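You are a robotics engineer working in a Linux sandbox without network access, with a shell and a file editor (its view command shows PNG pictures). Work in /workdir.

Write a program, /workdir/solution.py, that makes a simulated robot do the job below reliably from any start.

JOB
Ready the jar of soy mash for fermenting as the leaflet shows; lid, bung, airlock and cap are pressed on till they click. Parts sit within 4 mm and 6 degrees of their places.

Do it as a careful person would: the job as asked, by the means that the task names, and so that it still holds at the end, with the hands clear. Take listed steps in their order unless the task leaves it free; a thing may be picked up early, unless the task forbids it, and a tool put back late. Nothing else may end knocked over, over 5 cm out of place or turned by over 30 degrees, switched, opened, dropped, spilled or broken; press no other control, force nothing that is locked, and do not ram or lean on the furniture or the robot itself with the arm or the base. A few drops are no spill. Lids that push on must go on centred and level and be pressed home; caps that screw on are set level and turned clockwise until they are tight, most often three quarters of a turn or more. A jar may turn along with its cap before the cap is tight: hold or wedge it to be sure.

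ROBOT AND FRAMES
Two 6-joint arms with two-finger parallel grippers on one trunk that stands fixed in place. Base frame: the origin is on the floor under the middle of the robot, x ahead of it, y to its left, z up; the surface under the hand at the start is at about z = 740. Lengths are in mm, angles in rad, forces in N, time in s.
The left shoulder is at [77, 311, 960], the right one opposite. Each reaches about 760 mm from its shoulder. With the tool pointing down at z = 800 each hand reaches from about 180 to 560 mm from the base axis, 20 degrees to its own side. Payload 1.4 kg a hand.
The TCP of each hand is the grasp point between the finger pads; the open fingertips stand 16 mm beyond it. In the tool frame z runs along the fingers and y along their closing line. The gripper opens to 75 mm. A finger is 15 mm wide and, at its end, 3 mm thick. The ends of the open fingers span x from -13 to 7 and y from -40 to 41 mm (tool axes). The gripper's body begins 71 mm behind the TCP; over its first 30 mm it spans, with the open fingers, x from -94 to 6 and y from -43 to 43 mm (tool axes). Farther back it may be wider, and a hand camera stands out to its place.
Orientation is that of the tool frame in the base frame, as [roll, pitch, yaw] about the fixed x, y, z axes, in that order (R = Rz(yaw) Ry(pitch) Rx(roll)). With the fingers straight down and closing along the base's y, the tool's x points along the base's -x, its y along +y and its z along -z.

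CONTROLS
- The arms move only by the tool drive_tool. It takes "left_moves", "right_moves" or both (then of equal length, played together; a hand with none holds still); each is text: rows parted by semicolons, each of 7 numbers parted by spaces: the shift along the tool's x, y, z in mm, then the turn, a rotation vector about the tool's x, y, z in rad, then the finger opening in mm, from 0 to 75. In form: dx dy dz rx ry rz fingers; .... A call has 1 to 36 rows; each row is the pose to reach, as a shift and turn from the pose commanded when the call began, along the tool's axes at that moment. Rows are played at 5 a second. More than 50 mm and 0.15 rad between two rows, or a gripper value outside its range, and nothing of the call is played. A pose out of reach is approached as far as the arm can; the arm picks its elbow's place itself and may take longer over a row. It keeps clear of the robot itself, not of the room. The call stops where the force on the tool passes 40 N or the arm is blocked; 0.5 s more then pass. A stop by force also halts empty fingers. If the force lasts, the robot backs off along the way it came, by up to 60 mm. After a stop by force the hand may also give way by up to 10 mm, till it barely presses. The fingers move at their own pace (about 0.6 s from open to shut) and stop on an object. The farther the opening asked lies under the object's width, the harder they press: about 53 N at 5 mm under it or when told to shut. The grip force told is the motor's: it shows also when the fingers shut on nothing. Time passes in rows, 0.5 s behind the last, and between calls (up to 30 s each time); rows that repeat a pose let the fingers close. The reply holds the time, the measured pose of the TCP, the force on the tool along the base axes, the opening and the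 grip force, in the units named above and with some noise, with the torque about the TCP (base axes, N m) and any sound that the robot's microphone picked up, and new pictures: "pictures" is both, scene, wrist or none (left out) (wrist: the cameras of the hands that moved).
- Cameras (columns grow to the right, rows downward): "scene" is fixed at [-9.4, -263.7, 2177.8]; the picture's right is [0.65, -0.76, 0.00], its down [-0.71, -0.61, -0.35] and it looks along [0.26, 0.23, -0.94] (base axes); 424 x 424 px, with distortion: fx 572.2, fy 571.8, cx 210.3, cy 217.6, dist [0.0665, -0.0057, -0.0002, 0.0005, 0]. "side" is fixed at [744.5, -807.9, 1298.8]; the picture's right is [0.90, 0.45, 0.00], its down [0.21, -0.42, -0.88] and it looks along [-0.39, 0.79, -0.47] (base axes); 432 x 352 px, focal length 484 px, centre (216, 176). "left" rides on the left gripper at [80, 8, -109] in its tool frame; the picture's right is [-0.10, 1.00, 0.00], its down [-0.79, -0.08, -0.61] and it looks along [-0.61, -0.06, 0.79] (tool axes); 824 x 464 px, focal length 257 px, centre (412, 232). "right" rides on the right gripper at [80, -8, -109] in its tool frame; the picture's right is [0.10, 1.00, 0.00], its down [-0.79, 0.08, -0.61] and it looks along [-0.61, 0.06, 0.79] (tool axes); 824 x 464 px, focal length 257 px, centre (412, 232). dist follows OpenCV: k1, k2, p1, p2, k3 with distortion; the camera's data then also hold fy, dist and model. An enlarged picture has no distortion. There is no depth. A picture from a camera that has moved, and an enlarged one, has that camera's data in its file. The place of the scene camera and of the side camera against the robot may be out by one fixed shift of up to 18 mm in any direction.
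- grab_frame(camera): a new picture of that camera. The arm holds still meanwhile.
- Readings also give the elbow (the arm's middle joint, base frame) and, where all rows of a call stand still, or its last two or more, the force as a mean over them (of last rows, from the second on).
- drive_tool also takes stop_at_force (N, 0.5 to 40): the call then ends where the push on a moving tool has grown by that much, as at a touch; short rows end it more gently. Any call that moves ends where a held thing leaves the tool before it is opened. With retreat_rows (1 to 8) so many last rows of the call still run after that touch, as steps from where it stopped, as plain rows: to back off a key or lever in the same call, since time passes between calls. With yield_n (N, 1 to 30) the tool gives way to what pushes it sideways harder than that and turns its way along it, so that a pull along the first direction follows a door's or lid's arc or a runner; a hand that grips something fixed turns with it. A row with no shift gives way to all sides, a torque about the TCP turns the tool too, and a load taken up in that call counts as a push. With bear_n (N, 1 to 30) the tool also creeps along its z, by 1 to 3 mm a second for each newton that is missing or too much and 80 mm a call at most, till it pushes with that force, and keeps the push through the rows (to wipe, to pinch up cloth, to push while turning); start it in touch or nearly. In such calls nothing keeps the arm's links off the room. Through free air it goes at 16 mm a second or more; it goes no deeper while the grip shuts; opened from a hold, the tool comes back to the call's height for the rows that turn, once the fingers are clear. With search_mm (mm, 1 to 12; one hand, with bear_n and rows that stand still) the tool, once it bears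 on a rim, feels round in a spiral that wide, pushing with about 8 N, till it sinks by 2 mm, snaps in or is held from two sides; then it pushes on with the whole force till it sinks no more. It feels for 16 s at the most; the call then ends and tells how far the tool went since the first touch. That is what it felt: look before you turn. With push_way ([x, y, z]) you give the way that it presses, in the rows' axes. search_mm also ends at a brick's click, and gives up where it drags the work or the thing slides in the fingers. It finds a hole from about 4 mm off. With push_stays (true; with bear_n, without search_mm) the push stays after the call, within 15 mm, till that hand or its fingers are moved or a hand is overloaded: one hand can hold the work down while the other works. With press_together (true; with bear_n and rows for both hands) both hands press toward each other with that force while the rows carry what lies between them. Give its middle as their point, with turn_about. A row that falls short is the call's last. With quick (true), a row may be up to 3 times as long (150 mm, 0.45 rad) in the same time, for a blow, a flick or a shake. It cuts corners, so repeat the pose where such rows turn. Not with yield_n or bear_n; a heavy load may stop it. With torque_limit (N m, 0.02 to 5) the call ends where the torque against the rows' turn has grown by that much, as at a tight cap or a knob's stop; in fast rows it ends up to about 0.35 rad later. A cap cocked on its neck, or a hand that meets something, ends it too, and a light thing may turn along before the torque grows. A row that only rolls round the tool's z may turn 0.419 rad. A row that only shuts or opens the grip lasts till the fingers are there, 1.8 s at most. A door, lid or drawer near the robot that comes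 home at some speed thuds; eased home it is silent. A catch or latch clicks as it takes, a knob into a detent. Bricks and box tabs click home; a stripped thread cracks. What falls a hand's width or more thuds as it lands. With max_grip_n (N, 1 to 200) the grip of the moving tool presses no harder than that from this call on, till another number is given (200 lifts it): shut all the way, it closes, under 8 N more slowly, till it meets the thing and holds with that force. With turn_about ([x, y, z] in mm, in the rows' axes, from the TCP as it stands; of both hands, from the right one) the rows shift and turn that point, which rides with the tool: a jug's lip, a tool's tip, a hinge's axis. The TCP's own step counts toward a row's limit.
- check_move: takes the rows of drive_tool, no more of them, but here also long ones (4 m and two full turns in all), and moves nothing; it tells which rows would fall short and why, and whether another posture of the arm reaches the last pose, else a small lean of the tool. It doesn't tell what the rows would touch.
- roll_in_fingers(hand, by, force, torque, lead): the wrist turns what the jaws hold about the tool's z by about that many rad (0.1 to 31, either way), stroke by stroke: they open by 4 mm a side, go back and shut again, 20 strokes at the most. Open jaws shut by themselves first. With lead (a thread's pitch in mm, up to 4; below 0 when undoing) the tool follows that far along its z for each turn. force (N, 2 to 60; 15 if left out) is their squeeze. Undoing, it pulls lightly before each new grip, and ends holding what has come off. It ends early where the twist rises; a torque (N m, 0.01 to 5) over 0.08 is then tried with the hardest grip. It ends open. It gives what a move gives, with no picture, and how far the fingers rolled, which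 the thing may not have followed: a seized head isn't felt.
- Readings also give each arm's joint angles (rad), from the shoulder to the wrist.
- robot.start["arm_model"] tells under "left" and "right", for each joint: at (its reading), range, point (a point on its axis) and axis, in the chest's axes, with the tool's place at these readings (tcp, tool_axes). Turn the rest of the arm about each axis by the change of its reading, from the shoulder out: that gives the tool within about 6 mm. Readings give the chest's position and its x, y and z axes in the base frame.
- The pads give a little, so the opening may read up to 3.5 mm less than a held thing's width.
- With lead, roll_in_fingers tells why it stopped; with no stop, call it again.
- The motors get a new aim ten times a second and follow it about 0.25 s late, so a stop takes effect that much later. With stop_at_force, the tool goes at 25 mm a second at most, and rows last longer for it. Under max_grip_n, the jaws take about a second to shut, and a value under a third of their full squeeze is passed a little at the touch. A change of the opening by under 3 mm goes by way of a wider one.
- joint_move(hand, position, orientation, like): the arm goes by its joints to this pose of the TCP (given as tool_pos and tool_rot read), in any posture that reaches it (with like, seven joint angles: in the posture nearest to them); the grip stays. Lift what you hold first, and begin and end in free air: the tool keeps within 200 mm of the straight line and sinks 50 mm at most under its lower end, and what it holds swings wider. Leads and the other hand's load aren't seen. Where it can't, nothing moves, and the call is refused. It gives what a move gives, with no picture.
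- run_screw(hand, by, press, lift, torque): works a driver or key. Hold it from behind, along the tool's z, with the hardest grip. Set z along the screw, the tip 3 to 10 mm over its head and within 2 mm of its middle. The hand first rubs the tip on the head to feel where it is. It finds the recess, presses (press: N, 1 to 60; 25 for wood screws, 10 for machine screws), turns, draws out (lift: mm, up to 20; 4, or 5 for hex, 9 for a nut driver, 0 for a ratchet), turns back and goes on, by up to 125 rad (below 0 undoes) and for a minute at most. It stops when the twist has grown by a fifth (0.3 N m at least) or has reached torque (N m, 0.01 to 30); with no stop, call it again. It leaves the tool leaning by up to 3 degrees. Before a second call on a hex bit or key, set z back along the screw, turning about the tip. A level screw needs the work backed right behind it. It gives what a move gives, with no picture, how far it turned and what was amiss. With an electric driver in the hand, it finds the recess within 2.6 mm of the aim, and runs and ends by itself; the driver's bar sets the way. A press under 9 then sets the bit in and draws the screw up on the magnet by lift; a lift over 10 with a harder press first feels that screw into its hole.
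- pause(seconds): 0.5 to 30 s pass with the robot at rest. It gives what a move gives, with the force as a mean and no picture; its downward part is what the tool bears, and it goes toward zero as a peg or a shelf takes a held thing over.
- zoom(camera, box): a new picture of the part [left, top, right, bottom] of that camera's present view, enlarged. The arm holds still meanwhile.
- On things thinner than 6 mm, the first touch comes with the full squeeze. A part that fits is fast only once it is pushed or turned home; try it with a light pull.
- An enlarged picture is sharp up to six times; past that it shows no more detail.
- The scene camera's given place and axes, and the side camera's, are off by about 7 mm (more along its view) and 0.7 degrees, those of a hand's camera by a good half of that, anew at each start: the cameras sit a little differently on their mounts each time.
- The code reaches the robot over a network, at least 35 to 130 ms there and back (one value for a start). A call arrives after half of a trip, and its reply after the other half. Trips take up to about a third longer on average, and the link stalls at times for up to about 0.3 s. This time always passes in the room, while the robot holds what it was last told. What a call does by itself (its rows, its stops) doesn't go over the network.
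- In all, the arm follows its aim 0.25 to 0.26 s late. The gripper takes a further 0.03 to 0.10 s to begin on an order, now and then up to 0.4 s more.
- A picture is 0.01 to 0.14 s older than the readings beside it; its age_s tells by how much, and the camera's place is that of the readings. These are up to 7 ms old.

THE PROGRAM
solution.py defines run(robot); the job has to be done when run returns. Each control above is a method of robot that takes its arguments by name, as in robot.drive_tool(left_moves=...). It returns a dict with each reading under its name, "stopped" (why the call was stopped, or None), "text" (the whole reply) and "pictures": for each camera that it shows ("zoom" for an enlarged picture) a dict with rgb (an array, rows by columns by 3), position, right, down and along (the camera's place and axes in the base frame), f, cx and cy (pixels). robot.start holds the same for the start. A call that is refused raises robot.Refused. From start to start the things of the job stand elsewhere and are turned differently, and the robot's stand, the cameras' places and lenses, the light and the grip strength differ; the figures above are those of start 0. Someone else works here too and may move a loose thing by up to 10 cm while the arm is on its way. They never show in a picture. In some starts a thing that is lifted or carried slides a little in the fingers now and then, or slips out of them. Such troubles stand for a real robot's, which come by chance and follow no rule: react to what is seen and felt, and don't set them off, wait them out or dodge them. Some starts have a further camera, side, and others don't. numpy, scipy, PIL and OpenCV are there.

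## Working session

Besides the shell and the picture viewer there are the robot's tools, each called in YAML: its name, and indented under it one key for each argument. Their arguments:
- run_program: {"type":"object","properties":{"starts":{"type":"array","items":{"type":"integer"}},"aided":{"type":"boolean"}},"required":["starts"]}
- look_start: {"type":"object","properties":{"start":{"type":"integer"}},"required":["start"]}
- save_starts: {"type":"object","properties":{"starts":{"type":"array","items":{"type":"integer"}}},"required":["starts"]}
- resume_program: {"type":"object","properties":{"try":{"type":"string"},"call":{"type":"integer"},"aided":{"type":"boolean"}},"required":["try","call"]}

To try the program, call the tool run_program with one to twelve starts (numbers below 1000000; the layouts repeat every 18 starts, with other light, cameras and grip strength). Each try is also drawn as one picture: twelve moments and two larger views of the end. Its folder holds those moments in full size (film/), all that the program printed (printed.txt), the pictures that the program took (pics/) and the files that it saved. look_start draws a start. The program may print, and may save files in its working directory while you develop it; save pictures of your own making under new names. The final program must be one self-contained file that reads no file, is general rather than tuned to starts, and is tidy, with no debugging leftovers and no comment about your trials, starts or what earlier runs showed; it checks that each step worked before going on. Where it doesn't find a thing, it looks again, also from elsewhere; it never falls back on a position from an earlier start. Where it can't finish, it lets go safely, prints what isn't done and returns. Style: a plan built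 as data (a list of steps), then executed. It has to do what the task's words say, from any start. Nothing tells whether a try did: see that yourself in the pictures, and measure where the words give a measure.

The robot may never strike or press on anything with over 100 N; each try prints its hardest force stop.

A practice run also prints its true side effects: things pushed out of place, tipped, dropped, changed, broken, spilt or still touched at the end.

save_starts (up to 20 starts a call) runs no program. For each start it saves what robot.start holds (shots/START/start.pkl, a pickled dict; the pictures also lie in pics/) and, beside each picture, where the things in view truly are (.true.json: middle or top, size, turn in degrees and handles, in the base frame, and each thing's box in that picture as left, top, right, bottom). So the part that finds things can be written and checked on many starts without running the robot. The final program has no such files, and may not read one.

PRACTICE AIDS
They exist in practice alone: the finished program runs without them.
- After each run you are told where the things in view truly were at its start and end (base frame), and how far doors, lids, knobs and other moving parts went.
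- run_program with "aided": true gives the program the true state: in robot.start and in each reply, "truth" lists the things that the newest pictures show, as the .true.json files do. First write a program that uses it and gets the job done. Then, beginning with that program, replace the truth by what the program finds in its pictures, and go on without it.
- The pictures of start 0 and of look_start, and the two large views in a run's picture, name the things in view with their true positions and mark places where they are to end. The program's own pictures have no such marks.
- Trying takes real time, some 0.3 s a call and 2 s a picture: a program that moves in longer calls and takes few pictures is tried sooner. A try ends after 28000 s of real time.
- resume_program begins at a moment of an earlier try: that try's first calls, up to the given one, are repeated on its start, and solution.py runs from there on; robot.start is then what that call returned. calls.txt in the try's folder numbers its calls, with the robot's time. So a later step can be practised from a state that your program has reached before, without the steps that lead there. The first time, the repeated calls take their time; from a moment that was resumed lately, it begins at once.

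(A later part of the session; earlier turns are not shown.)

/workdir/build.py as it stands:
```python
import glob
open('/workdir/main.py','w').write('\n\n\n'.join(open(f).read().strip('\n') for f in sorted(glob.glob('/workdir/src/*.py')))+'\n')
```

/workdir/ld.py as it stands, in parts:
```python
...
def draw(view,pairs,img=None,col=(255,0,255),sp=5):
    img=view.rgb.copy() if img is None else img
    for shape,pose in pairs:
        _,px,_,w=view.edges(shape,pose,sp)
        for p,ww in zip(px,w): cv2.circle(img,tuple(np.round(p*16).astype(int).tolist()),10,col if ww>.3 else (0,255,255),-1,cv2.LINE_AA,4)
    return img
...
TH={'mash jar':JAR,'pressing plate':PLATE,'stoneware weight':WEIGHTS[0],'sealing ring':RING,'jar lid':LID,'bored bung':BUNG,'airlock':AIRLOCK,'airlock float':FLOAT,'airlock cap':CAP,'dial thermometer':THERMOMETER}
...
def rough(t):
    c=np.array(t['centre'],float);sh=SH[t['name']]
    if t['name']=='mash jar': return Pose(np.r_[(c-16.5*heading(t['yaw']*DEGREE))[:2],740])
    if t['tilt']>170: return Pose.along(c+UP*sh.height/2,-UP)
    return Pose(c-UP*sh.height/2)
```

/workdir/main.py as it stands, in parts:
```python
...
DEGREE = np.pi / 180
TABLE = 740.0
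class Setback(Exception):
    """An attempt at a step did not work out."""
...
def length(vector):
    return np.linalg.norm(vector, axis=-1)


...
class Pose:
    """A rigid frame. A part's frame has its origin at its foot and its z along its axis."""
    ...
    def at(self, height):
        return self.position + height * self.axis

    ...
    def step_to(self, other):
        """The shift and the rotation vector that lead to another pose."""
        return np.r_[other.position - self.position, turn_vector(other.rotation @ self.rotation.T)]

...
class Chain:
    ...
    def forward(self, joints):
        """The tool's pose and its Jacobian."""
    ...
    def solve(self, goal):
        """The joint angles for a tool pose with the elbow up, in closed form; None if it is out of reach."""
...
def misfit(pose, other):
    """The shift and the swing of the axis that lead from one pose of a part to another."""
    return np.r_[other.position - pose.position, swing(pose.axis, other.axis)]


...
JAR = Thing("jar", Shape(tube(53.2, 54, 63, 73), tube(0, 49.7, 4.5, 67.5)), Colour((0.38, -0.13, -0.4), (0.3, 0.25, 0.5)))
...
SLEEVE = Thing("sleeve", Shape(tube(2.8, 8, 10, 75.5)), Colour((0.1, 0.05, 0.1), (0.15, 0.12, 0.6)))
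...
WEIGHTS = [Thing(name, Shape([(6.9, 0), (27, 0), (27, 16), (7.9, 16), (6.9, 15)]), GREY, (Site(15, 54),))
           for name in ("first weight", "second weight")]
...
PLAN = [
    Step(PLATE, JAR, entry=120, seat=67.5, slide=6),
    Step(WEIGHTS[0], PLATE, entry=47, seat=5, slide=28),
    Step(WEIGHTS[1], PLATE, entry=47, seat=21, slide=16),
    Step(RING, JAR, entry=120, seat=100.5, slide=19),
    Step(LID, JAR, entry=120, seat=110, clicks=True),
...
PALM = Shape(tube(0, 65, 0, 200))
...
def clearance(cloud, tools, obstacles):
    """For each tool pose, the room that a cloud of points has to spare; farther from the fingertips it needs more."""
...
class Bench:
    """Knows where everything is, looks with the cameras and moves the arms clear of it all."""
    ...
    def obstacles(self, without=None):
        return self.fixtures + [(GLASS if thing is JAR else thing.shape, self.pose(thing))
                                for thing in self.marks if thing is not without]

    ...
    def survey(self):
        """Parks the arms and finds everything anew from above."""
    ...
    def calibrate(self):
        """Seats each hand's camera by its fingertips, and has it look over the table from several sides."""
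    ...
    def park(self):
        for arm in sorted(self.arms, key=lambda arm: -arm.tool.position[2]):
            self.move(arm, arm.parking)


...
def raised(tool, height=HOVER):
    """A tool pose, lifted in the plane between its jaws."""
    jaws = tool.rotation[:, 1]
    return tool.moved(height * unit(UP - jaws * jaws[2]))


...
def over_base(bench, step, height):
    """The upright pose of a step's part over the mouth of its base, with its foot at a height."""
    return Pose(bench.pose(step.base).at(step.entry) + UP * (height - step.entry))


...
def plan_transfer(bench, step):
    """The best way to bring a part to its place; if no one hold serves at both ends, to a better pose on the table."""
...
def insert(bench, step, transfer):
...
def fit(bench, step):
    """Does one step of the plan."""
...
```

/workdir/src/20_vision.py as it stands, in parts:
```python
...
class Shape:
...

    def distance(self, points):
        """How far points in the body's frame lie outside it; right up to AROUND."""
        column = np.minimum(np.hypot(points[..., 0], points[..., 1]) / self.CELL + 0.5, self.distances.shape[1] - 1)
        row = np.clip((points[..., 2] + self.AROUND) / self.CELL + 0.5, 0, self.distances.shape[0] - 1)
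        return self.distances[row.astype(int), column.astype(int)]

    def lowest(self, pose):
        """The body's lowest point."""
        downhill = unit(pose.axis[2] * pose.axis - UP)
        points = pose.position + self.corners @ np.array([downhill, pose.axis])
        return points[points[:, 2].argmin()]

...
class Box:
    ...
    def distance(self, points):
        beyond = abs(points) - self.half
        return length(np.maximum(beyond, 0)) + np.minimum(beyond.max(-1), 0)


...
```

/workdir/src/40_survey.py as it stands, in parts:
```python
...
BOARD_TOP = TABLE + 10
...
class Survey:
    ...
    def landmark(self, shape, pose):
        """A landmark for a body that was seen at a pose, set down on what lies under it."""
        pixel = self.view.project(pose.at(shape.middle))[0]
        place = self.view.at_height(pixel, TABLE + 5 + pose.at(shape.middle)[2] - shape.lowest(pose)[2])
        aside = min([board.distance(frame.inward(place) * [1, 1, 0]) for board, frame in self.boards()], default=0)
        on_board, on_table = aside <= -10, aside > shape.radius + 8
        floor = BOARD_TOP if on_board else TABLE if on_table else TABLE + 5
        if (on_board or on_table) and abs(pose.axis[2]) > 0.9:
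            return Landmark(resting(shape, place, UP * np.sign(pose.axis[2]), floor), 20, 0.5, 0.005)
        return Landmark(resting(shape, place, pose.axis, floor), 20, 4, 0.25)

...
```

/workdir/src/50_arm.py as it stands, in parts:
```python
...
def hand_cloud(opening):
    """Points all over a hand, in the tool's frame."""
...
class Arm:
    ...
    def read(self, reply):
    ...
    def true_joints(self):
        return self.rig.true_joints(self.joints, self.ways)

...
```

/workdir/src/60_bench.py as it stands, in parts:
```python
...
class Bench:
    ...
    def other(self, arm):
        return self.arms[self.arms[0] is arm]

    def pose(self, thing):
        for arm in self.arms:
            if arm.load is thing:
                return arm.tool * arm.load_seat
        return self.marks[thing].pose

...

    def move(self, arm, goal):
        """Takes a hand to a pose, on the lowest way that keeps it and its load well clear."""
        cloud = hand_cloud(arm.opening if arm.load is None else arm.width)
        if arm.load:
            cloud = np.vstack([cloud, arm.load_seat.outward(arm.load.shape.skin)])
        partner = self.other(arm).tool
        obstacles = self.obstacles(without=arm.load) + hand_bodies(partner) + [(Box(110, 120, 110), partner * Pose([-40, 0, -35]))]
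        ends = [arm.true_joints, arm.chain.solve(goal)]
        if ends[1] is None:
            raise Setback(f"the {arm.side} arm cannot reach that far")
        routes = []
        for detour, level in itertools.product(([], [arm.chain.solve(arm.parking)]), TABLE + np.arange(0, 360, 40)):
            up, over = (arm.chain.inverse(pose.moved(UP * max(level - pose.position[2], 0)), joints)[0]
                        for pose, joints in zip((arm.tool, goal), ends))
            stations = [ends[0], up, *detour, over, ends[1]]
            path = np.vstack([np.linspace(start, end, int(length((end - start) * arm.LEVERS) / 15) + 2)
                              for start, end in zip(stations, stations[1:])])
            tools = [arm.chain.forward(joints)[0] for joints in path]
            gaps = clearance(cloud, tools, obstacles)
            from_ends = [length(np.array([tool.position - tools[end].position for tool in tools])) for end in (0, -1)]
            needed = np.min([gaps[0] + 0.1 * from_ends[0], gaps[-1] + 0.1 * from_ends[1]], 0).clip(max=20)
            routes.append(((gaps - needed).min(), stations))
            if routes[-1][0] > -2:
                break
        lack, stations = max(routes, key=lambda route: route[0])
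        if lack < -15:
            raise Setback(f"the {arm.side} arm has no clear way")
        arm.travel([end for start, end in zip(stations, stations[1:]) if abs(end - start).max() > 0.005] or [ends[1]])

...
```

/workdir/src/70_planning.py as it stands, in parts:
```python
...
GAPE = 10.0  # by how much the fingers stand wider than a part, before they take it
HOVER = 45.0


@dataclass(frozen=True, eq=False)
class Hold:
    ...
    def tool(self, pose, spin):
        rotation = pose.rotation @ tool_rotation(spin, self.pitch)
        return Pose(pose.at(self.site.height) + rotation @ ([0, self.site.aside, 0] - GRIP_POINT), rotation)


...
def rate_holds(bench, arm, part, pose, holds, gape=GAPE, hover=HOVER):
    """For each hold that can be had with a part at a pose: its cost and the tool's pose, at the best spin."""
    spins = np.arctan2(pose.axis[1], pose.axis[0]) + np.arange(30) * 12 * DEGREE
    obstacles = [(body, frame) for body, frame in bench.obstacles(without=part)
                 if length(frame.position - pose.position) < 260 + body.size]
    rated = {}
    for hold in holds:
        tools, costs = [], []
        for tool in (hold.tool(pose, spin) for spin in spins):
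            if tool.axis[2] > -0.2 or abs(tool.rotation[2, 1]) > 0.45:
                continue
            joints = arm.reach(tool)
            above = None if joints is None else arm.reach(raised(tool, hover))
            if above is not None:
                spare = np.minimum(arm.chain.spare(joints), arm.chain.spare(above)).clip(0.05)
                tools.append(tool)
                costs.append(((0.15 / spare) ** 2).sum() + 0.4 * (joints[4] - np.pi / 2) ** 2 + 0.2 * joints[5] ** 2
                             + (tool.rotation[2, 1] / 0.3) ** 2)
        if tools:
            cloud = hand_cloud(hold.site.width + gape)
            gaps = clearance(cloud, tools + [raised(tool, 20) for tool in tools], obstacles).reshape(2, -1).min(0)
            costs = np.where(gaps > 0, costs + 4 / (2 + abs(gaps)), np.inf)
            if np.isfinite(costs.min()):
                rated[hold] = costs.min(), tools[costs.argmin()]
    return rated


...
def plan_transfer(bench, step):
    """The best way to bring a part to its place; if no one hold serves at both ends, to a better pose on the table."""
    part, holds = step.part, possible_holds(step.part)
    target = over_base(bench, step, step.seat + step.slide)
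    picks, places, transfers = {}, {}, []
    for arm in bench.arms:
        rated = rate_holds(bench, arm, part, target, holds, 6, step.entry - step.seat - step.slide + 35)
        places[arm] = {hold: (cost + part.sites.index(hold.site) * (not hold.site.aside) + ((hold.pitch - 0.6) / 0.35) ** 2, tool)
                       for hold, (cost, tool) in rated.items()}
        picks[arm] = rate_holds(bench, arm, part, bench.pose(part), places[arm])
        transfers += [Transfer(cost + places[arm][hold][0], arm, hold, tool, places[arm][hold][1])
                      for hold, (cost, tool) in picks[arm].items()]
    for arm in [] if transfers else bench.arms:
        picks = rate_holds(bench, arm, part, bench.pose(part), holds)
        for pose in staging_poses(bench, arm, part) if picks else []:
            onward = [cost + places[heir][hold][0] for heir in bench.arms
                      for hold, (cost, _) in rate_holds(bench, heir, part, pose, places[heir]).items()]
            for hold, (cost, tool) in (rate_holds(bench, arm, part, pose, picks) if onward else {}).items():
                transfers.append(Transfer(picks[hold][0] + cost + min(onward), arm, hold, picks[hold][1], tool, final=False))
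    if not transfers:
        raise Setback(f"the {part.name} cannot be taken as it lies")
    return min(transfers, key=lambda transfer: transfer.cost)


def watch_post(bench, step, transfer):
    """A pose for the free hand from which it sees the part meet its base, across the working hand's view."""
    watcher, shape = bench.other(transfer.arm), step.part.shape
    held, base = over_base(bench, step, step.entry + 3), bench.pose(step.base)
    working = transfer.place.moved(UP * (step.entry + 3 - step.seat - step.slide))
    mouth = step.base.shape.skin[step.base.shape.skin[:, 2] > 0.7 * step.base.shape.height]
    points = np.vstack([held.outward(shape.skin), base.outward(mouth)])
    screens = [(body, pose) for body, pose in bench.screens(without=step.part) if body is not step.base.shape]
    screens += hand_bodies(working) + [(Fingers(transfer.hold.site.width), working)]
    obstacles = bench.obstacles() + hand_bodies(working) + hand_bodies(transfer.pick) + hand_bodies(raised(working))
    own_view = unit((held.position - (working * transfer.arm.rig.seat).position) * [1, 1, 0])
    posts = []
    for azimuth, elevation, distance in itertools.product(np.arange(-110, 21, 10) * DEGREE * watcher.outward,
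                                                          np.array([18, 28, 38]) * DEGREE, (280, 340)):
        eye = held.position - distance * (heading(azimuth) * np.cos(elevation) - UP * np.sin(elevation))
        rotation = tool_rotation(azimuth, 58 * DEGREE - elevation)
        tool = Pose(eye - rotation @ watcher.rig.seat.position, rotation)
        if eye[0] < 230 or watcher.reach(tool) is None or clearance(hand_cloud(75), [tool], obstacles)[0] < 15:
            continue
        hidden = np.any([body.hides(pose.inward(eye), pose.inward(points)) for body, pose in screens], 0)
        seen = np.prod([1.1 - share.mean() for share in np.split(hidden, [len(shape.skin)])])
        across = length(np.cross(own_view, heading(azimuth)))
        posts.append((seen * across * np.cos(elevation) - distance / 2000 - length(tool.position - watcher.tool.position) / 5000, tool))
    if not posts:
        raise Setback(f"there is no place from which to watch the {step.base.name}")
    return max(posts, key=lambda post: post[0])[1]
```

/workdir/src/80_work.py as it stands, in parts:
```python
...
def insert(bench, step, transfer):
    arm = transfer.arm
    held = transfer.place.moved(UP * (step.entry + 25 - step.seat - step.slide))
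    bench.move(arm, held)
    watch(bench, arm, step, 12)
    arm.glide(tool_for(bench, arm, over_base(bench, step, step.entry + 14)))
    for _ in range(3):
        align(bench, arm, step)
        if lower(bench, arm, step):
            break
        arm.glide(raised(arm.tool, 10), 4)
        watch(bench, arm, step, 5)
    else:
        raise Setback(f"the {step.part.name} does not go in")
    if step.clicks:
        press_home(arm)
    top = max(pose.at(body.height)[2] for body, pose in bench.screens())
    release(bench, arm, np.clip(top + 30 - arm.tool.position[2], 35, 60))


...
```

```bash
cd /workdir && python3 - <<'EOF'
p='src/20_vision.py';s=open(p).read()
a=s.index('    def distance(self, points):');b=s.index('    def lowest(')
s=s[:a]+'''    def distance(self, points):
        """How far points in the body's frame lie outside it."""
        radius, height = np.hypot(points[..., 0], points[..., 1]), points[..., 2]
        column = np.minimum(radius / self.CELL + 0.5, self.distances.shape[1] - 1)
        row = np.clip((height + self.AROUND) / self.CELL + 0.5, 0, self.distances.shape[0] - 1)
        at_least = np.maximum(radius - self.radius, abs(height - self.height / 2) - self.height / 2)
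        return np.maximum(self.distances[row.astype(int), column.astype(int)], at_least)

'''+s[b:]
open(p,'w').write(s)
EOF
python3 build.py; python3 t11.py 020_start108 020_start114
```

```text
020_start108 survey 17s []
ng plate l F c0.5 h39/0 ph  36 az  22 p 36 q[-0.3  0.7  1.7  0.1  1.6  0.1] | az -36 p 36  W [404. -78. 919.] az  50 p 40  1.0 0.3 0.1
t weight l F c1.5 h15/0 ph  30 az  25 p 30 q[-0.4  0.4  2.3 -0.1  1.6  0.1] | az -36 p 30  W [376. -40. 913.] az  30 p 40  1.2 0.3 0.1
d weight l F c1.3 h15/0 ph  36 az  -3 p 36 q[-0.   0.7  1.8 -0.   1.5 -0. ] | az -36 p 36  W [ 488. -115.  913.] az  90 p 40  1.2 0.4 0.8
ing ring l F c1.6 h12/-51 ph  36 az -55 p 27 q[ 0.3  0.5  2.1  0.2  1.3 -0.8] | az -36 p 36  W [ 394. -142.  937.] az  60 p 40  2.5 0.2 0.3
lid      r F c0.7 h25/0 ph  36 az  18 p 36 q[0.4 0.7 1.8 0.  1.6 0.1] | az  36 p 36  W [422. 132. 918.] az -60 p 40  1.4 0.3 0.2
bung the left arm has no clear way
airlock  r F c0.5 h50/0 ph  36 az  10 p 36 q[ 0.   0.8  1.5  0.2  1.5 -0.1] | az  36 p 36  W [422. 132. 949.] az -60 p 40  2.6 0.4 0.1
float    r F c1.1 h25/0 ph  36 az  -2 p 35 q[-0.1  0.5  2.2 -0.2  1.5 -0. ] | az  36 p 36  W [422. 132. 994.] az -60 p 40  1.9 0.2 0.2
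cap the cap cannot be taken as it lies
rmometer r s c9.9 h28/0 ph -90 az -35 p  4 q[0.1 0.8 1.4 0.8 1.6 0.7] | az  -0 p  0  W [280. 450. 990.] az   0 p  0  9.1 0.0 0.3
rmometer r F c8.7 h60/0 ph  78 az -66 p 13 q[ 0.4  0.3  2.6  0.3  1.8 -1.2] | az  96 p 78  W [424. 142. 892.] az -40 p 40  1.1 0.4 0.7
020_start114 survey 15s []
ng plate l F c0.6 h39/0 ph  36 az  -1 p 25 q[0.  0.9 1.3 0.5 1.6 0. ] | az -36 p 36  W [ 412. -104.  918.] az  50 p 40  0.9 0.3 0.2
t weight l F c1.5 h15/0 ph  30 az  -0 p 30 q[-0.1  0.4  2.4 -0.1  1.5 -0.1] | az -36 p 30  W [ 497. -140.  912.] az  90 p 40  1.0 0.3 0.5
d weight l F c1.3 h15/0 ph  36 az -14 p 36 q[ 0.2  0.4  2.5 -0.3  1.5 -0.1] | az -36 p 36  W [ 497. -140.  912.] az  90 p 40  1.1 0.3 0.2
ing ring l F c1.9 h12/-51 ph  36 az -22 p 36 q[ 0.4  0.7  1.9 -0.1  1.6  0. ] | az -36 p 36  W [ 402. -168.  936.] az  60 p 40  2.2 0.2 0.3
lid      r F c0.6 h25/0 ph  36 az   7 p 36 q[0.2 0.7 1.8 0.  1.6 0.1] | az  36 p 36  W [430. 108. 918.] az -60 p 40  1.2 0.3 0.2
bung     r F c18.6 h22/0 ph -42 az   3 p 48 q[-0.1  0.3  2.9 -0.9  1.5 -0.1] | az  96 p 42  W [395.  76. 938.] az -40 p 40  1.9 0.4 0.6
airlock  r F c0.5 h50/0 ph  36 az  -5 p 36 q[ 0.   0.3  2.3 -0.1  1.6  0.1] | az  36 p 36  W [430. 108. 949.] az -60 p 40  3.0 0.3 0.3
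float the left arm has no clear way
cap      r F c1.9 h12/0 ph  36 az  59 p 22 q[-0.4  0.5  2.   0.5  1.2 -1.5] | az  36 p 36  W [473. 127. 994.] az -80 p 40  2.6 0.3 0.3
rmometer r s c3.7 h28/0 ph 120 az  20 p 27 q[-0.4  1.1  1.1  0.6  1.3 -0.7] | az  90 p 30  W [280. 450. 990.] az   0 p  0  18.5 0.0 0.6
thermometer the right arm has no clear way
```

```bash
cd /workdir && python3 - <<'EOF'
p='src/70_planning.py';s=open(p).read()
s=s.replace('''                             + (tool.rotation[2, 1] / 0.3) ** 2)''','''                             + (tool.rotation[2, 1] / 0.3) ** 2 + (min(tool.position[1] * arm.outward - 50, 0) / 120) ** 2)''')
s=s.replace('''    for arm in [] if transfers else bench.arms:
''','''    for arm in bench.arms if all(transfer.cost > AWKWARD for transfer in transfers) else []:
''').replace('picks[hold][0] + cost + min(onward), arm','picks[hold][0] + cost + min(onward) + AWKWARD / 2, arm')
s=s.replace('''HOVER = 45.0
''','''HOVER = 45.0
AWKWARD = 12.0  # the cost from which it may pay to lay a part down and take it anew
''')
s=s.replace('''    picks, places, transfers = {}, {}, []''','''    places, transfers = {}, []''').replace('''        picks[arm] = rate_holds(bench, arm, part, bench.pose(part), places[arm])
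''','').replace('in picks[arm].items()]','in rate_holds(bench, arm, part, bench.pose(part), places[arm]).items()]')
s=s.replace('(280, 340)):','(300, 360)):')
open(p,'w').write(s)
p='src/60_bench.py';s=open(p).read()
s=s.replace('''        if lack < -15:
            raise Setback(f"the {arm.side} arm has no clear way")
''','''        if lack < -10:
            if not make_way:
                raise Setback(f"the {arm.side} arm has no clear way")
            self.move(self.other(arm), self.other(arm).parking, make_way=False)
            return self.move(arm, goal, make_way=False)
''').replace('def move(self, arm, goal):','def move(self, arm, goal, make_way=True):')
s=s.replace('''        ends = [arm.true_joints, arm.chain.solve(goal)]
        if ends[1] is None:
            raise Setback(f"the {arm.side} arm cannot reach that far")
''','''        ends = [arm.true_joints, arm.chain.solve(goal)]
        if ends[1] is None:
            raise Setback(f"the {arm.side} arm cannot reach that far")
        if abs(ends[1] - ends[0]).max() < 0.025:
            return
''').replace('''> 0.005] or [ends[1]])''','''> 0.005])''')
s=s.replace('''        if lack < -10:
''','''        if min(lack, gaps[-1]) < -10:
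''')
open(p,'w').write(s)
p='src/40_survey.py';s=open(p).read()
s=s.replace('''        floor = BOARD_TOP if on_board else TABLE if on_table else TABLE + 5
''','''        floor = BOARD_TOP if aside < 0 else TABLE
''')
open(p,'w').write(s)
p='src/80_work.py';s=open(p).read()
s=s.replace('''    bench.move(arm, held)
''','''    bench.move(arm, held)
    bench.move(bench.other(arm), watch_post(bench, step, transfer))
''')
open(p,'w').write(s)
EOF
python3 build.py; python3 t11.py 020_start108 020_start114 020_start110 020_start112| grep -v "weight\|plate\|^lid"
```

```text
020_start108 survey 17s []
ing ring l F c1.7 h12/51 ph  36 az -13 p 32 q[ 0.2  0.6  2.   0.   1.5 -0.3] | az -24 p 36  W [374. -73. 925.] az  40 p 40  2.6 0.3 0.3
bung     r F c2.0 h22/0 ph  36 az  31 p 36 q[ 0.4  0.2  2.7 -0.4  1.5 -0.1] | az  36 p 36  W [412. 149. 944.] az -60 p 40  2.3 0.3 0.3
airlock  r F c0.8 h50/0 ph  36 az  10 p 36 q[ 0.   0.8  1.5  0.2  1.5 -0.1] | az  36 p 36  W [412. 149. 955.] az -60 p 40  2.7 0.3 0.2
float    r F c1.3 h25/0 ph  36 az  -2 p 35 q[-0.1  0.5  2.2 -0.1  1.5 -0. ] | az  36 p 36  W [ 412.  149. 1000.] az -60 p 40  2.3 0.3 0.6
cap      r F c2.0 h12/0 ph  36 az  21 p 36 q[ 0.1  0.3  2.6 -0.4  1.4 -0.2] | az  36 p 36  W [ 462.  170. 1000.] az -80 p 40  2.5 0.2 0.6
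rmometer r s c16.2 h28/0 ph -90 az -36 p  4 q[0.1 0.8 1.4 0.8 1.6 0.7] | az  -0 p  0  W [280. 450. 990.] az   0 p  0  10.8 0.0 0.3
rmometer r F c9.0 h60/0 ph  78 az -66 p 13 q[ 0.4  0.3  2.6  0.3  1.8 -1.2] | az  96 p 78  W [453. 117. 879.] az -40 p 40  1.2 0.6 0.8
020_start114 survey 16s []
ing ring l F c2.0 h12/51 ph  36 az -10 p 36 q[ 0.2  0.7  2.  -0.1  1.6  0. ] | az -24 p 36  W [381. -99. 924.] az  40 p 40  2.1 0.3 0.3
bung     r s c10.0 h22/0 ph -90 az 173 p  0 q[-0.   0.6  2.   0.5  1.6 -0.1] | az-167 pnan  W [280. 450. 990.] az   0 p  0  16.6 0.0 0.3
bung     r F c2.8 h22/0 ph  48 az  63 p 42 q[-1.   0.8  2.2  0.7  1.   0.9] | az  36 p 48  W [470. 146. 944.] az -80 p 40  2.2 0.3 0.6
airlock  r F c0.6 h50/0 ph  36 az  -4 p 36 q[ 0.   0.3  2.3 -0.1  1.6  0.1] | az  36 p 36  W [420. 125. 955.] az -60 p 40  3.7 0.5 0.5
float    r F c1.3 h25/0 ph  36 az  35 p 36 q[ 0.3  0.2  2.8 -0.4  1.4 -0.2] | az  36 p 36  W [ 420.  125. 1000.] az -60 p 40  3.8 0.2 0.4
cap      r F c2.3 h12/0 ph  36 az  59 p 22 q[-0.4  0.6  2.   0.5  1.2 -1.5] | az  36 p 36  W [ 470.  146. 1000.] az -80 p 40  3.8 0.3 0.6
rmometer r s c9.7 h28/0 ph 120 az  20 p 27 q[-0.4  1.1  1.1  0.6  1.3 -0.7] | az  90 p 30  W [280. 450. 990.] az   0 p  0  23.1 0.0 0.7
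rmometer r F c2.1 h60/0 ph  48 az -88 p 42 q[ 0.9  1.   1.7  1.1  2.  -0.5] | az  72 p 48  W [368. -27. 965.] az -20 p 20  2.6 0.6 3.3
020_start110 survey 22s []
ing ring l F c1.9 h12/-51 ph  36 az -17 p 36 q[ 0.3  0.6  2.  -0.1  1.6 -0. ] | az -36 p 36  W [448. -73. 923.] az  70 p 40  3.9 0.4 0.5
bung     r F c2.7 h22/0 ph  42 az   7 p 42 q[ 0.2  0.3  2.6 -0.5  1.6  0. ] | az  48 p 42  W [426. 200. 945.] az -60 p 40  3.2 0.5 0.5
airlock  r F c1.6 h50/0 ph  42 az   2 p 43 q[ 0.1  0.7  1.8 -0.1  1.6  0.1] | az  36 p 42  W [426. 200. 956.] az -60 p 40  3.4 0.5 0.4
float    r F c2.3 h25/0 ph  42 az -22 p 42 q[-0.1  0.8  1.7 -0.1  1.8  0.2] | az  36 p 42  W [ 426.  200. 1001.] az -60 p 40  2.2 0.2 0.4
cap      r F c2.9 h12/0 ph  42 az  39 p 42 q[ 0.6  0.4  2.7 -0.6  1.5 -0.1] | az  36 p 42  W [ 475.  220. 1001.] az -80 p 40  3.0 0.2 0.6
rmometer r F c2.8 h60/0 ph  54 az 153 p 40 q[0.4 0.9 1.8 1.  1.1 0.7] | az  60 p 54  W [385.  61. 880.] az -30 p 40  2.5 0.7 3.3
020_start112 survey 19s []
ing ring l F c2.2 h12/51 ph  36 az -19 p 36 q[ 0.2  0.9  1.5  0.1  1.5 -0.1] | az -12 p 36  W [ 470. -168.  924.] az  60 p 40  2.7 0.6 0.5
bung     r F c1.7 h22/0 ph  36 az -10 p 36 q[ 0.2  0.3  2.6 -0.4  1.8  0.3] | az  24 p 36  W [469.  91. 944.] az -60 p 40  3.2 0.4 0.3
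airlock  r F c0.6 h50/0 ph  42 az -12 p 42 q[-0.3  0.5  2.  -0.1  1.5 -0. ] | az  24 p 42  W [493. 104. 955.] az -70 p 40  3.9 0.5 0.4
float    r F c1.1 h25/0 ph  42 az  18 p 42 q[ 0.2  0.4  2.3 -0.4  1.5 -0.1] | az  24 p 42  W [ 519.  112. 1001.] az -80 p 40  3.0 0.3 0.9
cap      r F c1.7 h12/0 ph  42 az  24 p 42 q[-0.3  0.5  2.3 -0.3  1.1 -0.6] | az  24 p 42  W [ 352.   26. 1019.] az -20 p 40  3.4 0.3 1.7
rmometer r F c2.3 h60/0 ph  48 az -75 p 43 q[ 0.4  0.8  2.   0.5  2.3 -1.3] | az  48 p 48  W [398.  40. 898.] az -50 p 40  2.8 0.5 2.0/workdir/t11.py:10: RuntimeWarning: invalid value encountered in arccos
  z=t.axis;return 'az%4.0f p%3.0f q%s'%(np.arctan2(z[1],z[0])/DEGREE,np.arccos(-z[2])/DEGREE,arm.chain.solve(t).round(1))
```

```bash
cd /workdir && cat > src/90_run.py <<'EOF'
def carry_out(bench):
    """Works through the plan."""
    for step in PLAN[len(bench.done):]:
        fit(bench, step)
        bench.done.append(step)
    bench.park()


def run(robot):
    bench = Bench(robot)
    bench.survey()
    bench.calibrate()
    carry_out(bench)
EOF
python3 build.py
cat > hooks.py <<'EOF'
"""dev harness: tracing, overlays, checkpoints"""
import os,sys,pickle,time,traceback,re,functools
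os.environ['OMP_NUM_THREADS']='1'
import numpy as np,cv2
import main
from main import *
from ld import draw,TH,rough
np.set_printoptions(precision=1,suppress=True,linewidth=200)
cv2.setNumThreads(1)
class S: calls=0;truth={};t=0;pic=0;f=None;bench=None;views=[];t0=time.time()
def say(*a):
    if S.f is None: S.f=open('trace.txt','w')
    print('[%d %.0f]'%(S.calls,S.t),*a,file=S.f,flush=True)
class Tap:
    def __init__(s,robot,start=None): s._r=robot;s.start=start or robot.start;s.Refused=robot.Refused;s.note(robot.start)
    def note(s,r):
        S.t=r.get('time_s',S.t)
        if r.get('truth'): S.truth=r['truth']
    def __getattr__(s,n):
        f=getattr(s._r,n)
        def g(**k):
            try: r=f(**k)
            except s.Refused as e: say('REFUSED',n,e);raise
            S.calls+=1;s.note(r);S.last=r
            ex=[l for l in r['text'].split('\n') if l.strip() and not re.match(r'\s*(time_s|left_|right_|chest|\(|picture|zoom)',l)]
            if r['stopped'] or (ex and n!='zoom' and any(w in r['text'] for w in('sound','click','thud','heard','short'))): say('CALL',n,r['stopped'],ex)
            return r
        return g
NAME={v:k for k,v in TH.items()};NAME[WEIGHTS[1]]='stoneware weight'
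def truth_err(thing,pose):
    T=[t for t in S.truth if t['name']==NAME.get(thing)]
    if not T: return ''
    c=lambda t:(rough(t).at(thing.shape.height/2) if thing is JAR else np.array(t['centre']))
    t=min(T,key=lambda t:length(c(t)-pose.at(thing.shape.height/2)))
    return 'vsTruth %s tilt %.1f/%.1f'%(pose.at(thing.shape.height/2)-c(t),pose.tilt/DEGREE,t['tilt'])
def wrap(owner,name,after=None,before=None):
    f=getattr(owner,name)
    @functools.wraps(f)
    def g(*a,**k):
        if before: before(*a,**k)
        r=f(*a,**k)
        if after: after(r,*a,**k)
        return r
    setattr(owner,name,g)
FITS=[]
wrap(main,'find_shape',lambda m,view,shape,guess,radius,tilt,*a,**k:FITS.append((view,shape,guess,m,radius,tilt,list(view.screens))))
def after_look(found,bench,arm,wanted=(),*a,**k):
    if not FITS: say('look',arm.side,'nothing');return
    v=FITS[0][0];img=v.rgb.copy();S.pic+=1;nm={t.shape:t for t in bench.marks};out=[]
    for view,shape,guess,m,radius,tilt,scr in FITS:
        view.screens=scr;t=nm.get(shape) if shape not in(WEIGHTS[0].shape,WEIGHTS[1].shape) else [w for w in WEIGHTS if w.shape is shape][0]
        if t is None: continue
        if t in found: draw(view,[(shape,bench.marks[t].pose)],img,sp=7)
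        elif t in wanted: draw(view,[(shape,guess)],img,col=(0,0,255),sp=7)
        out.append('%s%s q%.2f'%('' if t in found else '!',t.name[-7:],m.quality)+(' d%s'%(bench.marks[t].pose.position-guess.position) if t in wanted else ''))
    cv2.imwrite('L%03d.jpg'%S.pic,cv2.cvtColor(img[::-1,::-1],cv2.COLOR_RGB2BGR),[1,88])
    pickle.dump([dict(pic=dict(rgb=cv2.imencode('.png',v.rgb)[1],f=v.focal,c=v.centre),pose=v.pose)]+[dict(name=nm[sh].name if sh in nm else '',guess=g,match=m,radius=r,tilt=tl,screens=[(nm[b].name if b in nm else b if isinstance(b,Fingers) else 'PALM' if b is PALM else 'CAM',p) for b,p in scr]) for _,sh,g,m,r,tl,scr in FITS],open('L%03d.pkl'%S.pic,'wb'))
    say('look L%03d'%S.pic,arm.side[0],'; '.join(out));FITS.clear()
    for t in wanted:
        if t in found and S.last.get('truth') and arm.side==S.worker: say('      ',t.name[-7:],truth_err(t,bench.marks[t].pose))
S.worker=''
wrap(Bench,'look',after_look,lambda *a,**k:FITS.clear())
def desc(t): z=t.axis;return '%s az%.0f p%.0f'%(t.position.round(),np.arctan2(z[1],z[0])/DEGREE,np.arccos(np.clip(-z[2],-1,1))/DEGREE)
def after_plan(T,bench,step,*a,**k): S.worker=T.arm.side;say('plan',step.part.name,T.arm.side,'final' if T.final else 'STAGE','c%.1f h%.0f ph%.0f'%(T.cost,T.hold.site.height,T.hold.pitch/DEGREE),desc(T.pick),'->',desc(T.place))
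wrap(main,'plan_transfer',after_plan)
wrap(Arm,'set_fingers',lambda r,arm,o,**k:say('fingers %.0f -> %.1f'%(o,arm.width),'tool',arm.tool.position,'F',arm.force))
def before_press(arm,force): S.z=arm.tool.position
wrap(Arm,'press',lambda r,arm,f:say('press',f,'moved',arm.tool.position-S.z,'F',arm.force,'clicks',arm.clicks),before_press)
def before_settle(*a,**k): S.c0=S.calls
wrap(Arm,'settle',lambda r,arm,goal,point=np.zeros(3),*a,**k:say('settle n=%d'%(S.calls-S.c0),(arm.tool*Pose(point)).step_to(goal*Pose(point))*[1,1,1,57,57,57]),before_settle)
def rel(bench,step,h): return misfit(over_base(bench,step,h),bench.pose(step.part))*[1,1,1,57,57,57]
wrap(main,'watch',lambda r,bench,arm,step,*a,**k:say('   held-vs-entry',rel(bench,step,step.entry)[:5]))
wrap(main,'lower',lambda r,bench,arm,step:say('lower',r,'vs seat',rel(bench,step,step.seat)[:5],'F',arm.force))
wrap(main,'check',lambda r,bench,step:say('CHECK',step.part.name,r,rel(bench,step,step.seat)[:5]))
def after_survey(r,bench):
    v=bench.overview.view;img=v.rgb.copy();v.screens=[];draw(v,[(t.shape,m.pose) for t,m in bench.marks.items()],img);S.pic+=1
    cv2.imwrite('S%03d.jpg'%S.pic,cv2.cvtColor(img,cv2.COLOR_RGB2BGR),[1,85]);pickle.dump(dict(rgb=cv2.imencode('.png',v.rgb)[1],f=v.focal,c=v.centre,pose=v.pose,truth=S.truth,done=len(bench.done)),open('S%03d.pkl'%S.pic,'wb'))
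    say('survey S%03d'%S.pic,'missing',[t.name for t in bench.SEARCH_ORDER+[SLEEVE] if t not in bench.marks])
wrap(Bench,'survey',after_survey)
def after_cal(r,bench):
    S.truth=bench.robot.start.get('truth',[])
    for t,m in bench.marks.items():
        if t in NAME: say('   ',t.name[-8:],truth_err(t,m.pose))
wrap(Bench,'calibrate',after_cal)
_init=Setback.__init__
def sb(self,*a): say('SETBACK',*a);Exception.__init__(self,*a)
Setback.__init__=sb
SHARED={id(o):n for n,o in [*vars(main).items(),*[('WEIGHTS[%d]'%i,w) for i,w in enumerate(WEIGHTS)],*[('PLAN[%d]'%i,w) for i,w in enumerate(PLAN)]] if isinstance(o,(Thing,Shape,Step))}
SHARED.update({id(eval(n).shape):n+'.shape' for n in list(SHARED.values()) if isinstance(eval(n),Thing)})
class P(pickle.Pickler):
    def persistent_id(s,o):
        if isinstance(o,Tap): return 'ROBOT'
        if isinstance(o,np.ndarray) and o.ndim>=2 and o.size>100000: return 'np.zeros((2,2,3))'
        return SHARED.get(id(o))
def checkpoint(bench,step):
    n=len(bench.done);say('=== STEP',n,step.part.name,'real %.0f cpu %.0f'%(time.time()-S.t0,time.process_time()))
    if not os.path.exists('ck%d.pkl'%n):
        with open('ck%d.pkl'%n,'wb') as f: pickle.dump((S.calls,S.pic,bench.robot.start),f);P(f).dump(bench)
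    if n>=S.stop: raise KeyboardInterrupt
wrap(main,'fit',before=checkpoint)
def restore(path,robot):
    with open(path,'rb') as f:
        S.calls,S.pic,start=pickle.load(f);ROBOT=Tap(robot,start)
        class U(pickle.Unpickler):
            def persistent_load(s,n): return ROBOT if n=='ROBOT' else eval(n)
        return U(f).load()
def go(robot,resume=None,stop=99):
    S.stop=stop
    try:
        if resume: carry_out(restore(resume,robot))
        else: main.run(Tap(robot))
    except KeyboardInterrupt: pass
    except Exception: say(traceback.format_exc());print(traceback.format_exc()[-300:])
    say('END real %.0f cpu %.0f'%(time.time()-S.t0,time.process_time()))
EOF
cat > solution.py <<'EOF'
import sys,os
os.environ['OMP_NUM_THREADS']='1'
sys.path.insert(0,'/workdir')
import hooks
def run(robot): hooks.go(robot)
EOF
python3 -c "import solution"
```

```text
(no output)
```

run_program:
  starts: [110]
  aided: true

```text
start 110: the program ran to its end; ended at 147 s after 65 calls; force stops 0; side effects: mash jar is still touched; picture: runs/021_start110/film.png
truly, at the start (base frame, mm): mash jar middle [514.0, 45.0, 800.0], turned -82.0 degrees; pressing plate middle [528.0, 380.0, 773.0], turned -90.0 degrees; stoneware weight middle [423.0, 385.0, 758.0], turned -90.0 degrees; stoneware weight middle [423.0, 295.0, 758.0], turned -90.0 degrees; sealing ring middle [518.0, 215.0, 754.0], turned -90.0 degrees; airlock float middle [583.0, -372.0, 754.0], turned -101.0 degrees; dial thermometer middle [238.0, -96.0, 750.0], turned -108.0 degrees; jar lid middle [529.0, -148.0, 765.0], turned -19.0 degrees; bored bung middle [394.0, -254.0, 761.0], turned 5.0 degrees; airlock middle [574.0, -250.0, 783.0], turned 23.0 degrees; airlock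 cap middle [329.0, -120.0, 747.0], turned 49.0 degrees; airlock board middle [483.0, -210.0, 765.0], turned -90.0 degrees; weight board middle [483.0, 290.0, 745.0], turned -90.0 degrees
truly, at the end (base frame, mm): mash jar middle [444.0, 183.0, 825.0], turned -122.0 degrees; pressing plate middle [441.0, 218.0, 835.0], turned -157.0 degrees; stoneware weight middle [415.0, 446.0, 758.0], turned -91.0 degrees; stoneware weight middle [414.0, 356.0, 758.0], turned -91.0 degrees; sealing ring middle [508.0, 275.0, 754.0], turned -91.0 degrees; airlock float middle [583.0, -372.0, 754.0], turned -101.0 degrees; dial thermometer middle [238.0, -96.0, 750.0], turned -108.0 degrees; jar lid middle [529.0, -148.0, 765.0], turned -19.0 degrees; bored bung middle [394.0, -254.0, 761.0], turned 5.0 degrees; airlock middle [574.0, -250.0, 783.0], turned 23.0 degrees; airlock cap middle [329.0, -120.0, 747.0], turned 49.0 degrees; weight board middle [474.0, 350.0, 745.0], turned -91.0 degrees; airlock board middle [483.0, -210.0, 765.0], turned -90.0 degrees; jar leaflet middle [743.0, 95.0, 873.0], turned -96.0 degrees
^^^^^^^^
  File "/workdir/hooks.py", line 41, in g
    r=f(*a,**k)
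  File "/workdir/main.py", line 1536, in fit
    transfer = take(bench, step)
  File "/workdir/main.py", line 1422, in take
    raise Setback(f"the {part.name} is not where it was")
main.Setback: the first weight is not where it was
```

```bash
cd /workdir && cat runs/021_start110/trace.txt | cut -c1-230
```

```text
[17 10] survey S001 missing []
[20 36] look L002 l jar q0.78; lid q0.87; ng ring q0.96; g plate q0.87; airlock q0.65; sleeve q0.81;  weight q0.85;  weight q0.88
[22 42] look L003 l jar q0.85; lid q0.91; ng ring q0.95; g plate q0.87; sleeve q0.77;  weight q0.92;  weight q0.88
[24 47] look L004 l jar q0.82; lid q0.91; ng ring q0.96; !mometer q0.48; !airlock q0.39; cap q0.86
[28 57] look L005 r jar q0.89; lid q0.90; airlock q0.75; sleeve q0.92; gh post q0.92; bung q0.94
[30 63] look L006 r jar q0.87; lid q0.89; airlock q0.78; sleeve q0.81; gh post q0.87; bung q0.90
[32 68] look L007 r jar q0.83; lid q0.89; ng ring q0.81; !g plate q0.83; airlock q0.87; sleeve q0.80;  weight q0.89; gh post q0.93; float q0.82; ow post q0.93
[33 75]     jar vsTruth [ 0.2  2.8 -1.2] tilt 0.2/0.0
[33 75]     lid vsTruth [ 1.5  2.4 -0.1] tilt 0.2/0.0
[33 75]     ng plate vsTruth [-0.1  4.   0.9] tilt 0.2/0.0
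[33 75]     ing ring vsTruth [0.3 3.3 0.2] tilt 0.1/0.0
[33 75]     t weight vsTruth [-0.9  3.   0.4] tilt 0.0/0.0
[33 75]     d weight vsTruth [-1.1  3.3  0.1] tilt 0.1/0.0
[33 75]     cap vsTruth [ 0.9  1.5 -0.1] tilt 0.1/0.0
[33 75]     float vsTruth [ 2.6  2.1 -0. ] tilt 0.2/0.0
[33 75]     bung vsTruth [ 1.6  1.4 -0.6] tilt 0.7/0.0
[33 75]     airlock vsTruth [1.5 2.2 0.3] tilt 0.4/0.0
[33 75]     rmometer vsTruth [-2.7  4.1  7.4] tilt 91.7/76.0
[33 75] === STEP 0 pressing plate real 127 cpu 32
[33 75] plan pressing plate left final c0.5 h39 ph36 [523. 383. 798.] az12 p36 -> [508.  66. 860.] az-24 p36
[36 88] look L008 l g plate q0.89 d[-0.7 -0.2 -0.1]
[36 88]        g plate vsTruth [-0.8  3.8  0.9] tilt 0.2/0.0
[39 94] settle n=1 [ 0.1  0.1  0.9  0.1 -0.1  0. ]
[40 95] fingers 0 -> 10.5 tool [522.2 382.6 797.1] F [-0.3  1.  -0.3]
[43 104] look L009 r jar q0.80 d[ 0.3 -1.1 -0.1]; g plate q0.79 d[ 4.4  6.4 -1.4]; ng ring q0.86; sleeve q0.92;  weight q0.90;  weight q0.87
[44 104] look L010 l jar q0.70 d[-1.9  0.9  0.3]; g plate q0.85 d[-4.9 -6.  -0.3]; lid q0.84; airlock q0.72; sleeve q0.64; gh post q0.94; float q0.79; ow post q0.84
[44 104]        g plate vsTruth [-1.1  2.5  0.4] tilt 0.7/1.0
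[44 104]        jar vsTruth [-2.   2.5 -1. ] tilt 0.1/0.0
[44 104]    held-vs-entry [ 1.5  1.9 21.8  0.6 -0.3]
[51 118] settle n=5 [-0.3  0.2  0.4  0.2  0.   0.2]
[52 118] look L011 r jar q0.70 d[ 1.5 -0.5 -0.5]; g plate q0.74 d[-0.1 -0.1 -0.2]; ng ring q0.85; sleeve q0.90;  weight q0.91;  weight q0.89
[53 118] look L012 l jar q0.70 d[ 0.1  0.2 -0. ]; g plate q0.83 d[-0.1 -0.6  0.1]; lid q0.84; airlock q0.77; sleeve q0.64; float q0.83; ow post q0.84
[53 118]        g plate vsTruth [-0.4  2.   0. ] tilt 0.2/0.0
[53 118]        jar vsTruth [-0.3  2.2 -1.5] tilt 0.1/0.0
[53 118]    held-vs-entry [-1.8 -0.3  3.1 -0.1 -0.2]
[54 121] settle n=1 [-0.   0.2 -0.7  0.2  0.6 -0.1]
[55 121] look L013 r jar q0.71 d[ 0.1 -0.1  0.1]; g plate q0.74 d[ 0.2  0.2 -0.1]; ng ring q0.85; sleeve q0.92;  weight q0.90;  weight q0.89
[56 121] look L014 l jar q0.70 d[0.  0.1 0. ]; g plate q0.82 d[-0.1 -0.3  0.1]; lid q0.86; airlock q0.79; sleeve q0.61; float q0.84; ow post q0.84
[56 121]        g plate vsTruth [-0.7  2.1 -0.3] tilt 0.6/0.0
[56 121]        jar vsTruth [-0.2  2.1 -1.4] tilt 0.1/0.0
[56 121]    held-vs-entry [ 0.  -0.2  3.6 -0.2 -0.6]
[58 130] lower True vs seat [-0.9 -1.2  0.4 -0.1  0.1] F [-0.8  0.3  0.1]
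[59 131] fingers 18 -> 19.1 tool [507.   63.9 853.3] F [ 0.2  0.7 -0.5]
[61 133] look L015 l jar q0.67 d[-0.1  0.1 -0. ]; g plate q0.85 d[ 0.2 -1.3 -1.2]; lid q0.80; airlock q0.81; sleeve q0.62
[61 133]        g plate vsTruth [ 0.4  2.  -0.6] tilt 0.7/0.0
[61 133]        jar vsTruth [-0.3  2.2 -1.4] tilt 0.2/0.0
[62 133] look L016 r jar q0.69 d[ 0.1 -0.  -0. ]; g plate q0.86 d[-1.   0.6  1. ]; ng ring q0.79; sleeve q0.91;  weight q0.94;  weight q0.92
[62 133] CHECK pressing plate True [-0.9 -0.8 -0.2  0.1 -0.2]
[62 133] === STEP 1 first weight real 244 cpu 49
[62 133] plan first weight left final c1.6 h15 ph30 [417. 297. 774.] az0 p30 -> [507.  64. 863.] az-24 p30
[65 146] look L017 l ! weight q0.16 d[ 0. -0.  0.]
[65 146] SETBACK the first weight is not where it was
[65 146] Traceback (most recent call last):
  File "/workdir/hooks.py", line 111, in go
    else: main.run(Tap(robot))
          ~~~~~~~~^^^^^^^^^^^^
  File "/workdir/main.py", line 1560, in run
    carry_out(bench)
    ~~~~~~~~~^^^^^^^
  File "/workdir/main.py", line 1551, in carry_out
    fit(bench, step)
    ~~~^^^^^^^^^^^^^
  File "/workdir/hooks.py", line 41, in g
    r=f(*a,**k)
  File "/workdir/main.py", line 1536, in fit
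    transfer = take(bench, step)
  File "/workdir/main.py", line 1422, in take
    raise Setback(f"the {part.name} is not where it was")
main.Setback: the first weight is not where it was

[65 146] END real 266 cpu 52
```

View /workdir/runs/021_start110/film.png

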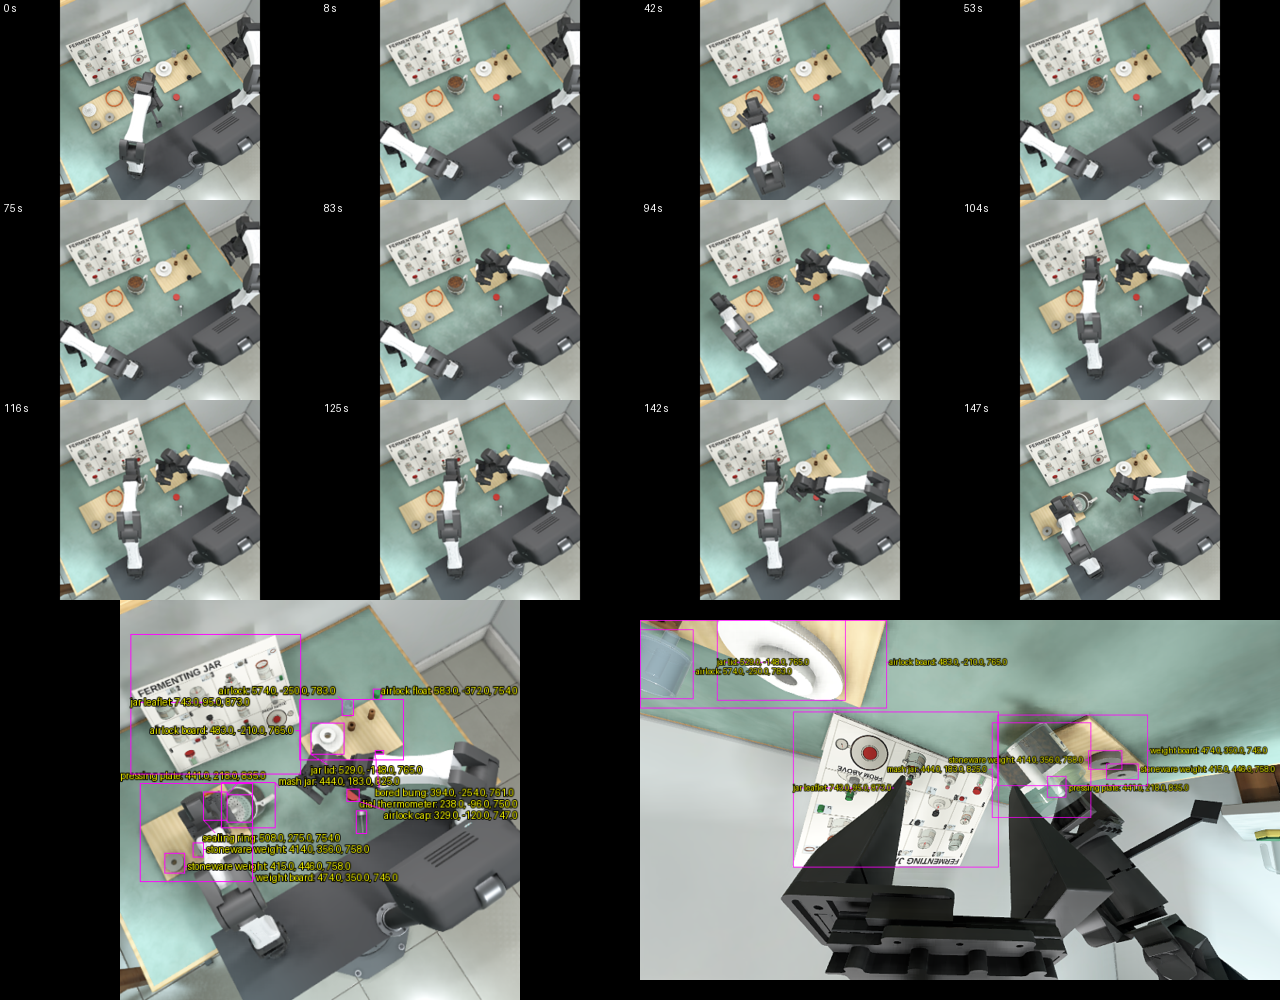

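```bash
cd /workdir && cat > t12.py <<'EOF'
import hooks,sys,os
os.chdir('/tmp')
from hooks import *
class R:
    start={};Refused=Exception
B=restore('/workdir/runs/021_start110/ck1.pkl',R())
T=plan_transfer(B,PLAN[1]);a=T.arm;print(a.tool.position,a.true_joints,a.opening)
def send(self,aims,**o):
    for q in aims:
        t=self.chain.forward(self.rig.true_joints(q,self.ways))[0];print(t.position,clearance(hand_cloud(75),[t],B.obstacles()))
Arm.send=send
a.opening=75
B.move(a,raised(T.pick))
EOF
python3 t12.py
```

```text
[505.6  64.9 885.2] [0.5 0.6 1.5 0.4 1.6 0.1] 18.5
[506.1  62.2 902. ] [26.5]
[505.9  62.3 909.4] [32.8]
[502.9  71.5 902.7] [26.1]
[502.5  79.2 903.4] [27.3]
[505.5  89.7 906.1] [31.5]
[503.4 104.2 907.1] [35.5]
[500.7 122.4 908.2] [32.3]
[496.7 142.5 909.1] [33.1]
[491.2 163.6 909.7] [34.5]
[484.3 184.9 909.9] [45.6]
[476.  205.8 909.8] [48.3]
[466.8 225.4 909.2] [64.7]
[457.  243.4 908.3] [81.1]
[447.1 259.3 907.2] [94.6]
[437.7 272.7 905.8] [107.]
[429.5 283.5 904.5] [114.3]
[422.9 291.4 903.4] [119.3]
[418.6 296.4 902.7] [118.5]
[417.  298.1 902.4] [118.2]
[415.9 298.1 888.3] [104.]
[417.1 298.1 876.4] [92.2]
[417.7 298.1 860.4] [76.2]
[417.3 298.1 843.3] [59.]
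[415.9 298.1 827.9] [43.7]
[414.3 298.1 816.9] [32.7]
[413.5 298.1 812.7] [30.8]
[413.5 298.1 812.7] [30.8]
[417.4 297.4 819.4] [35.3]
```

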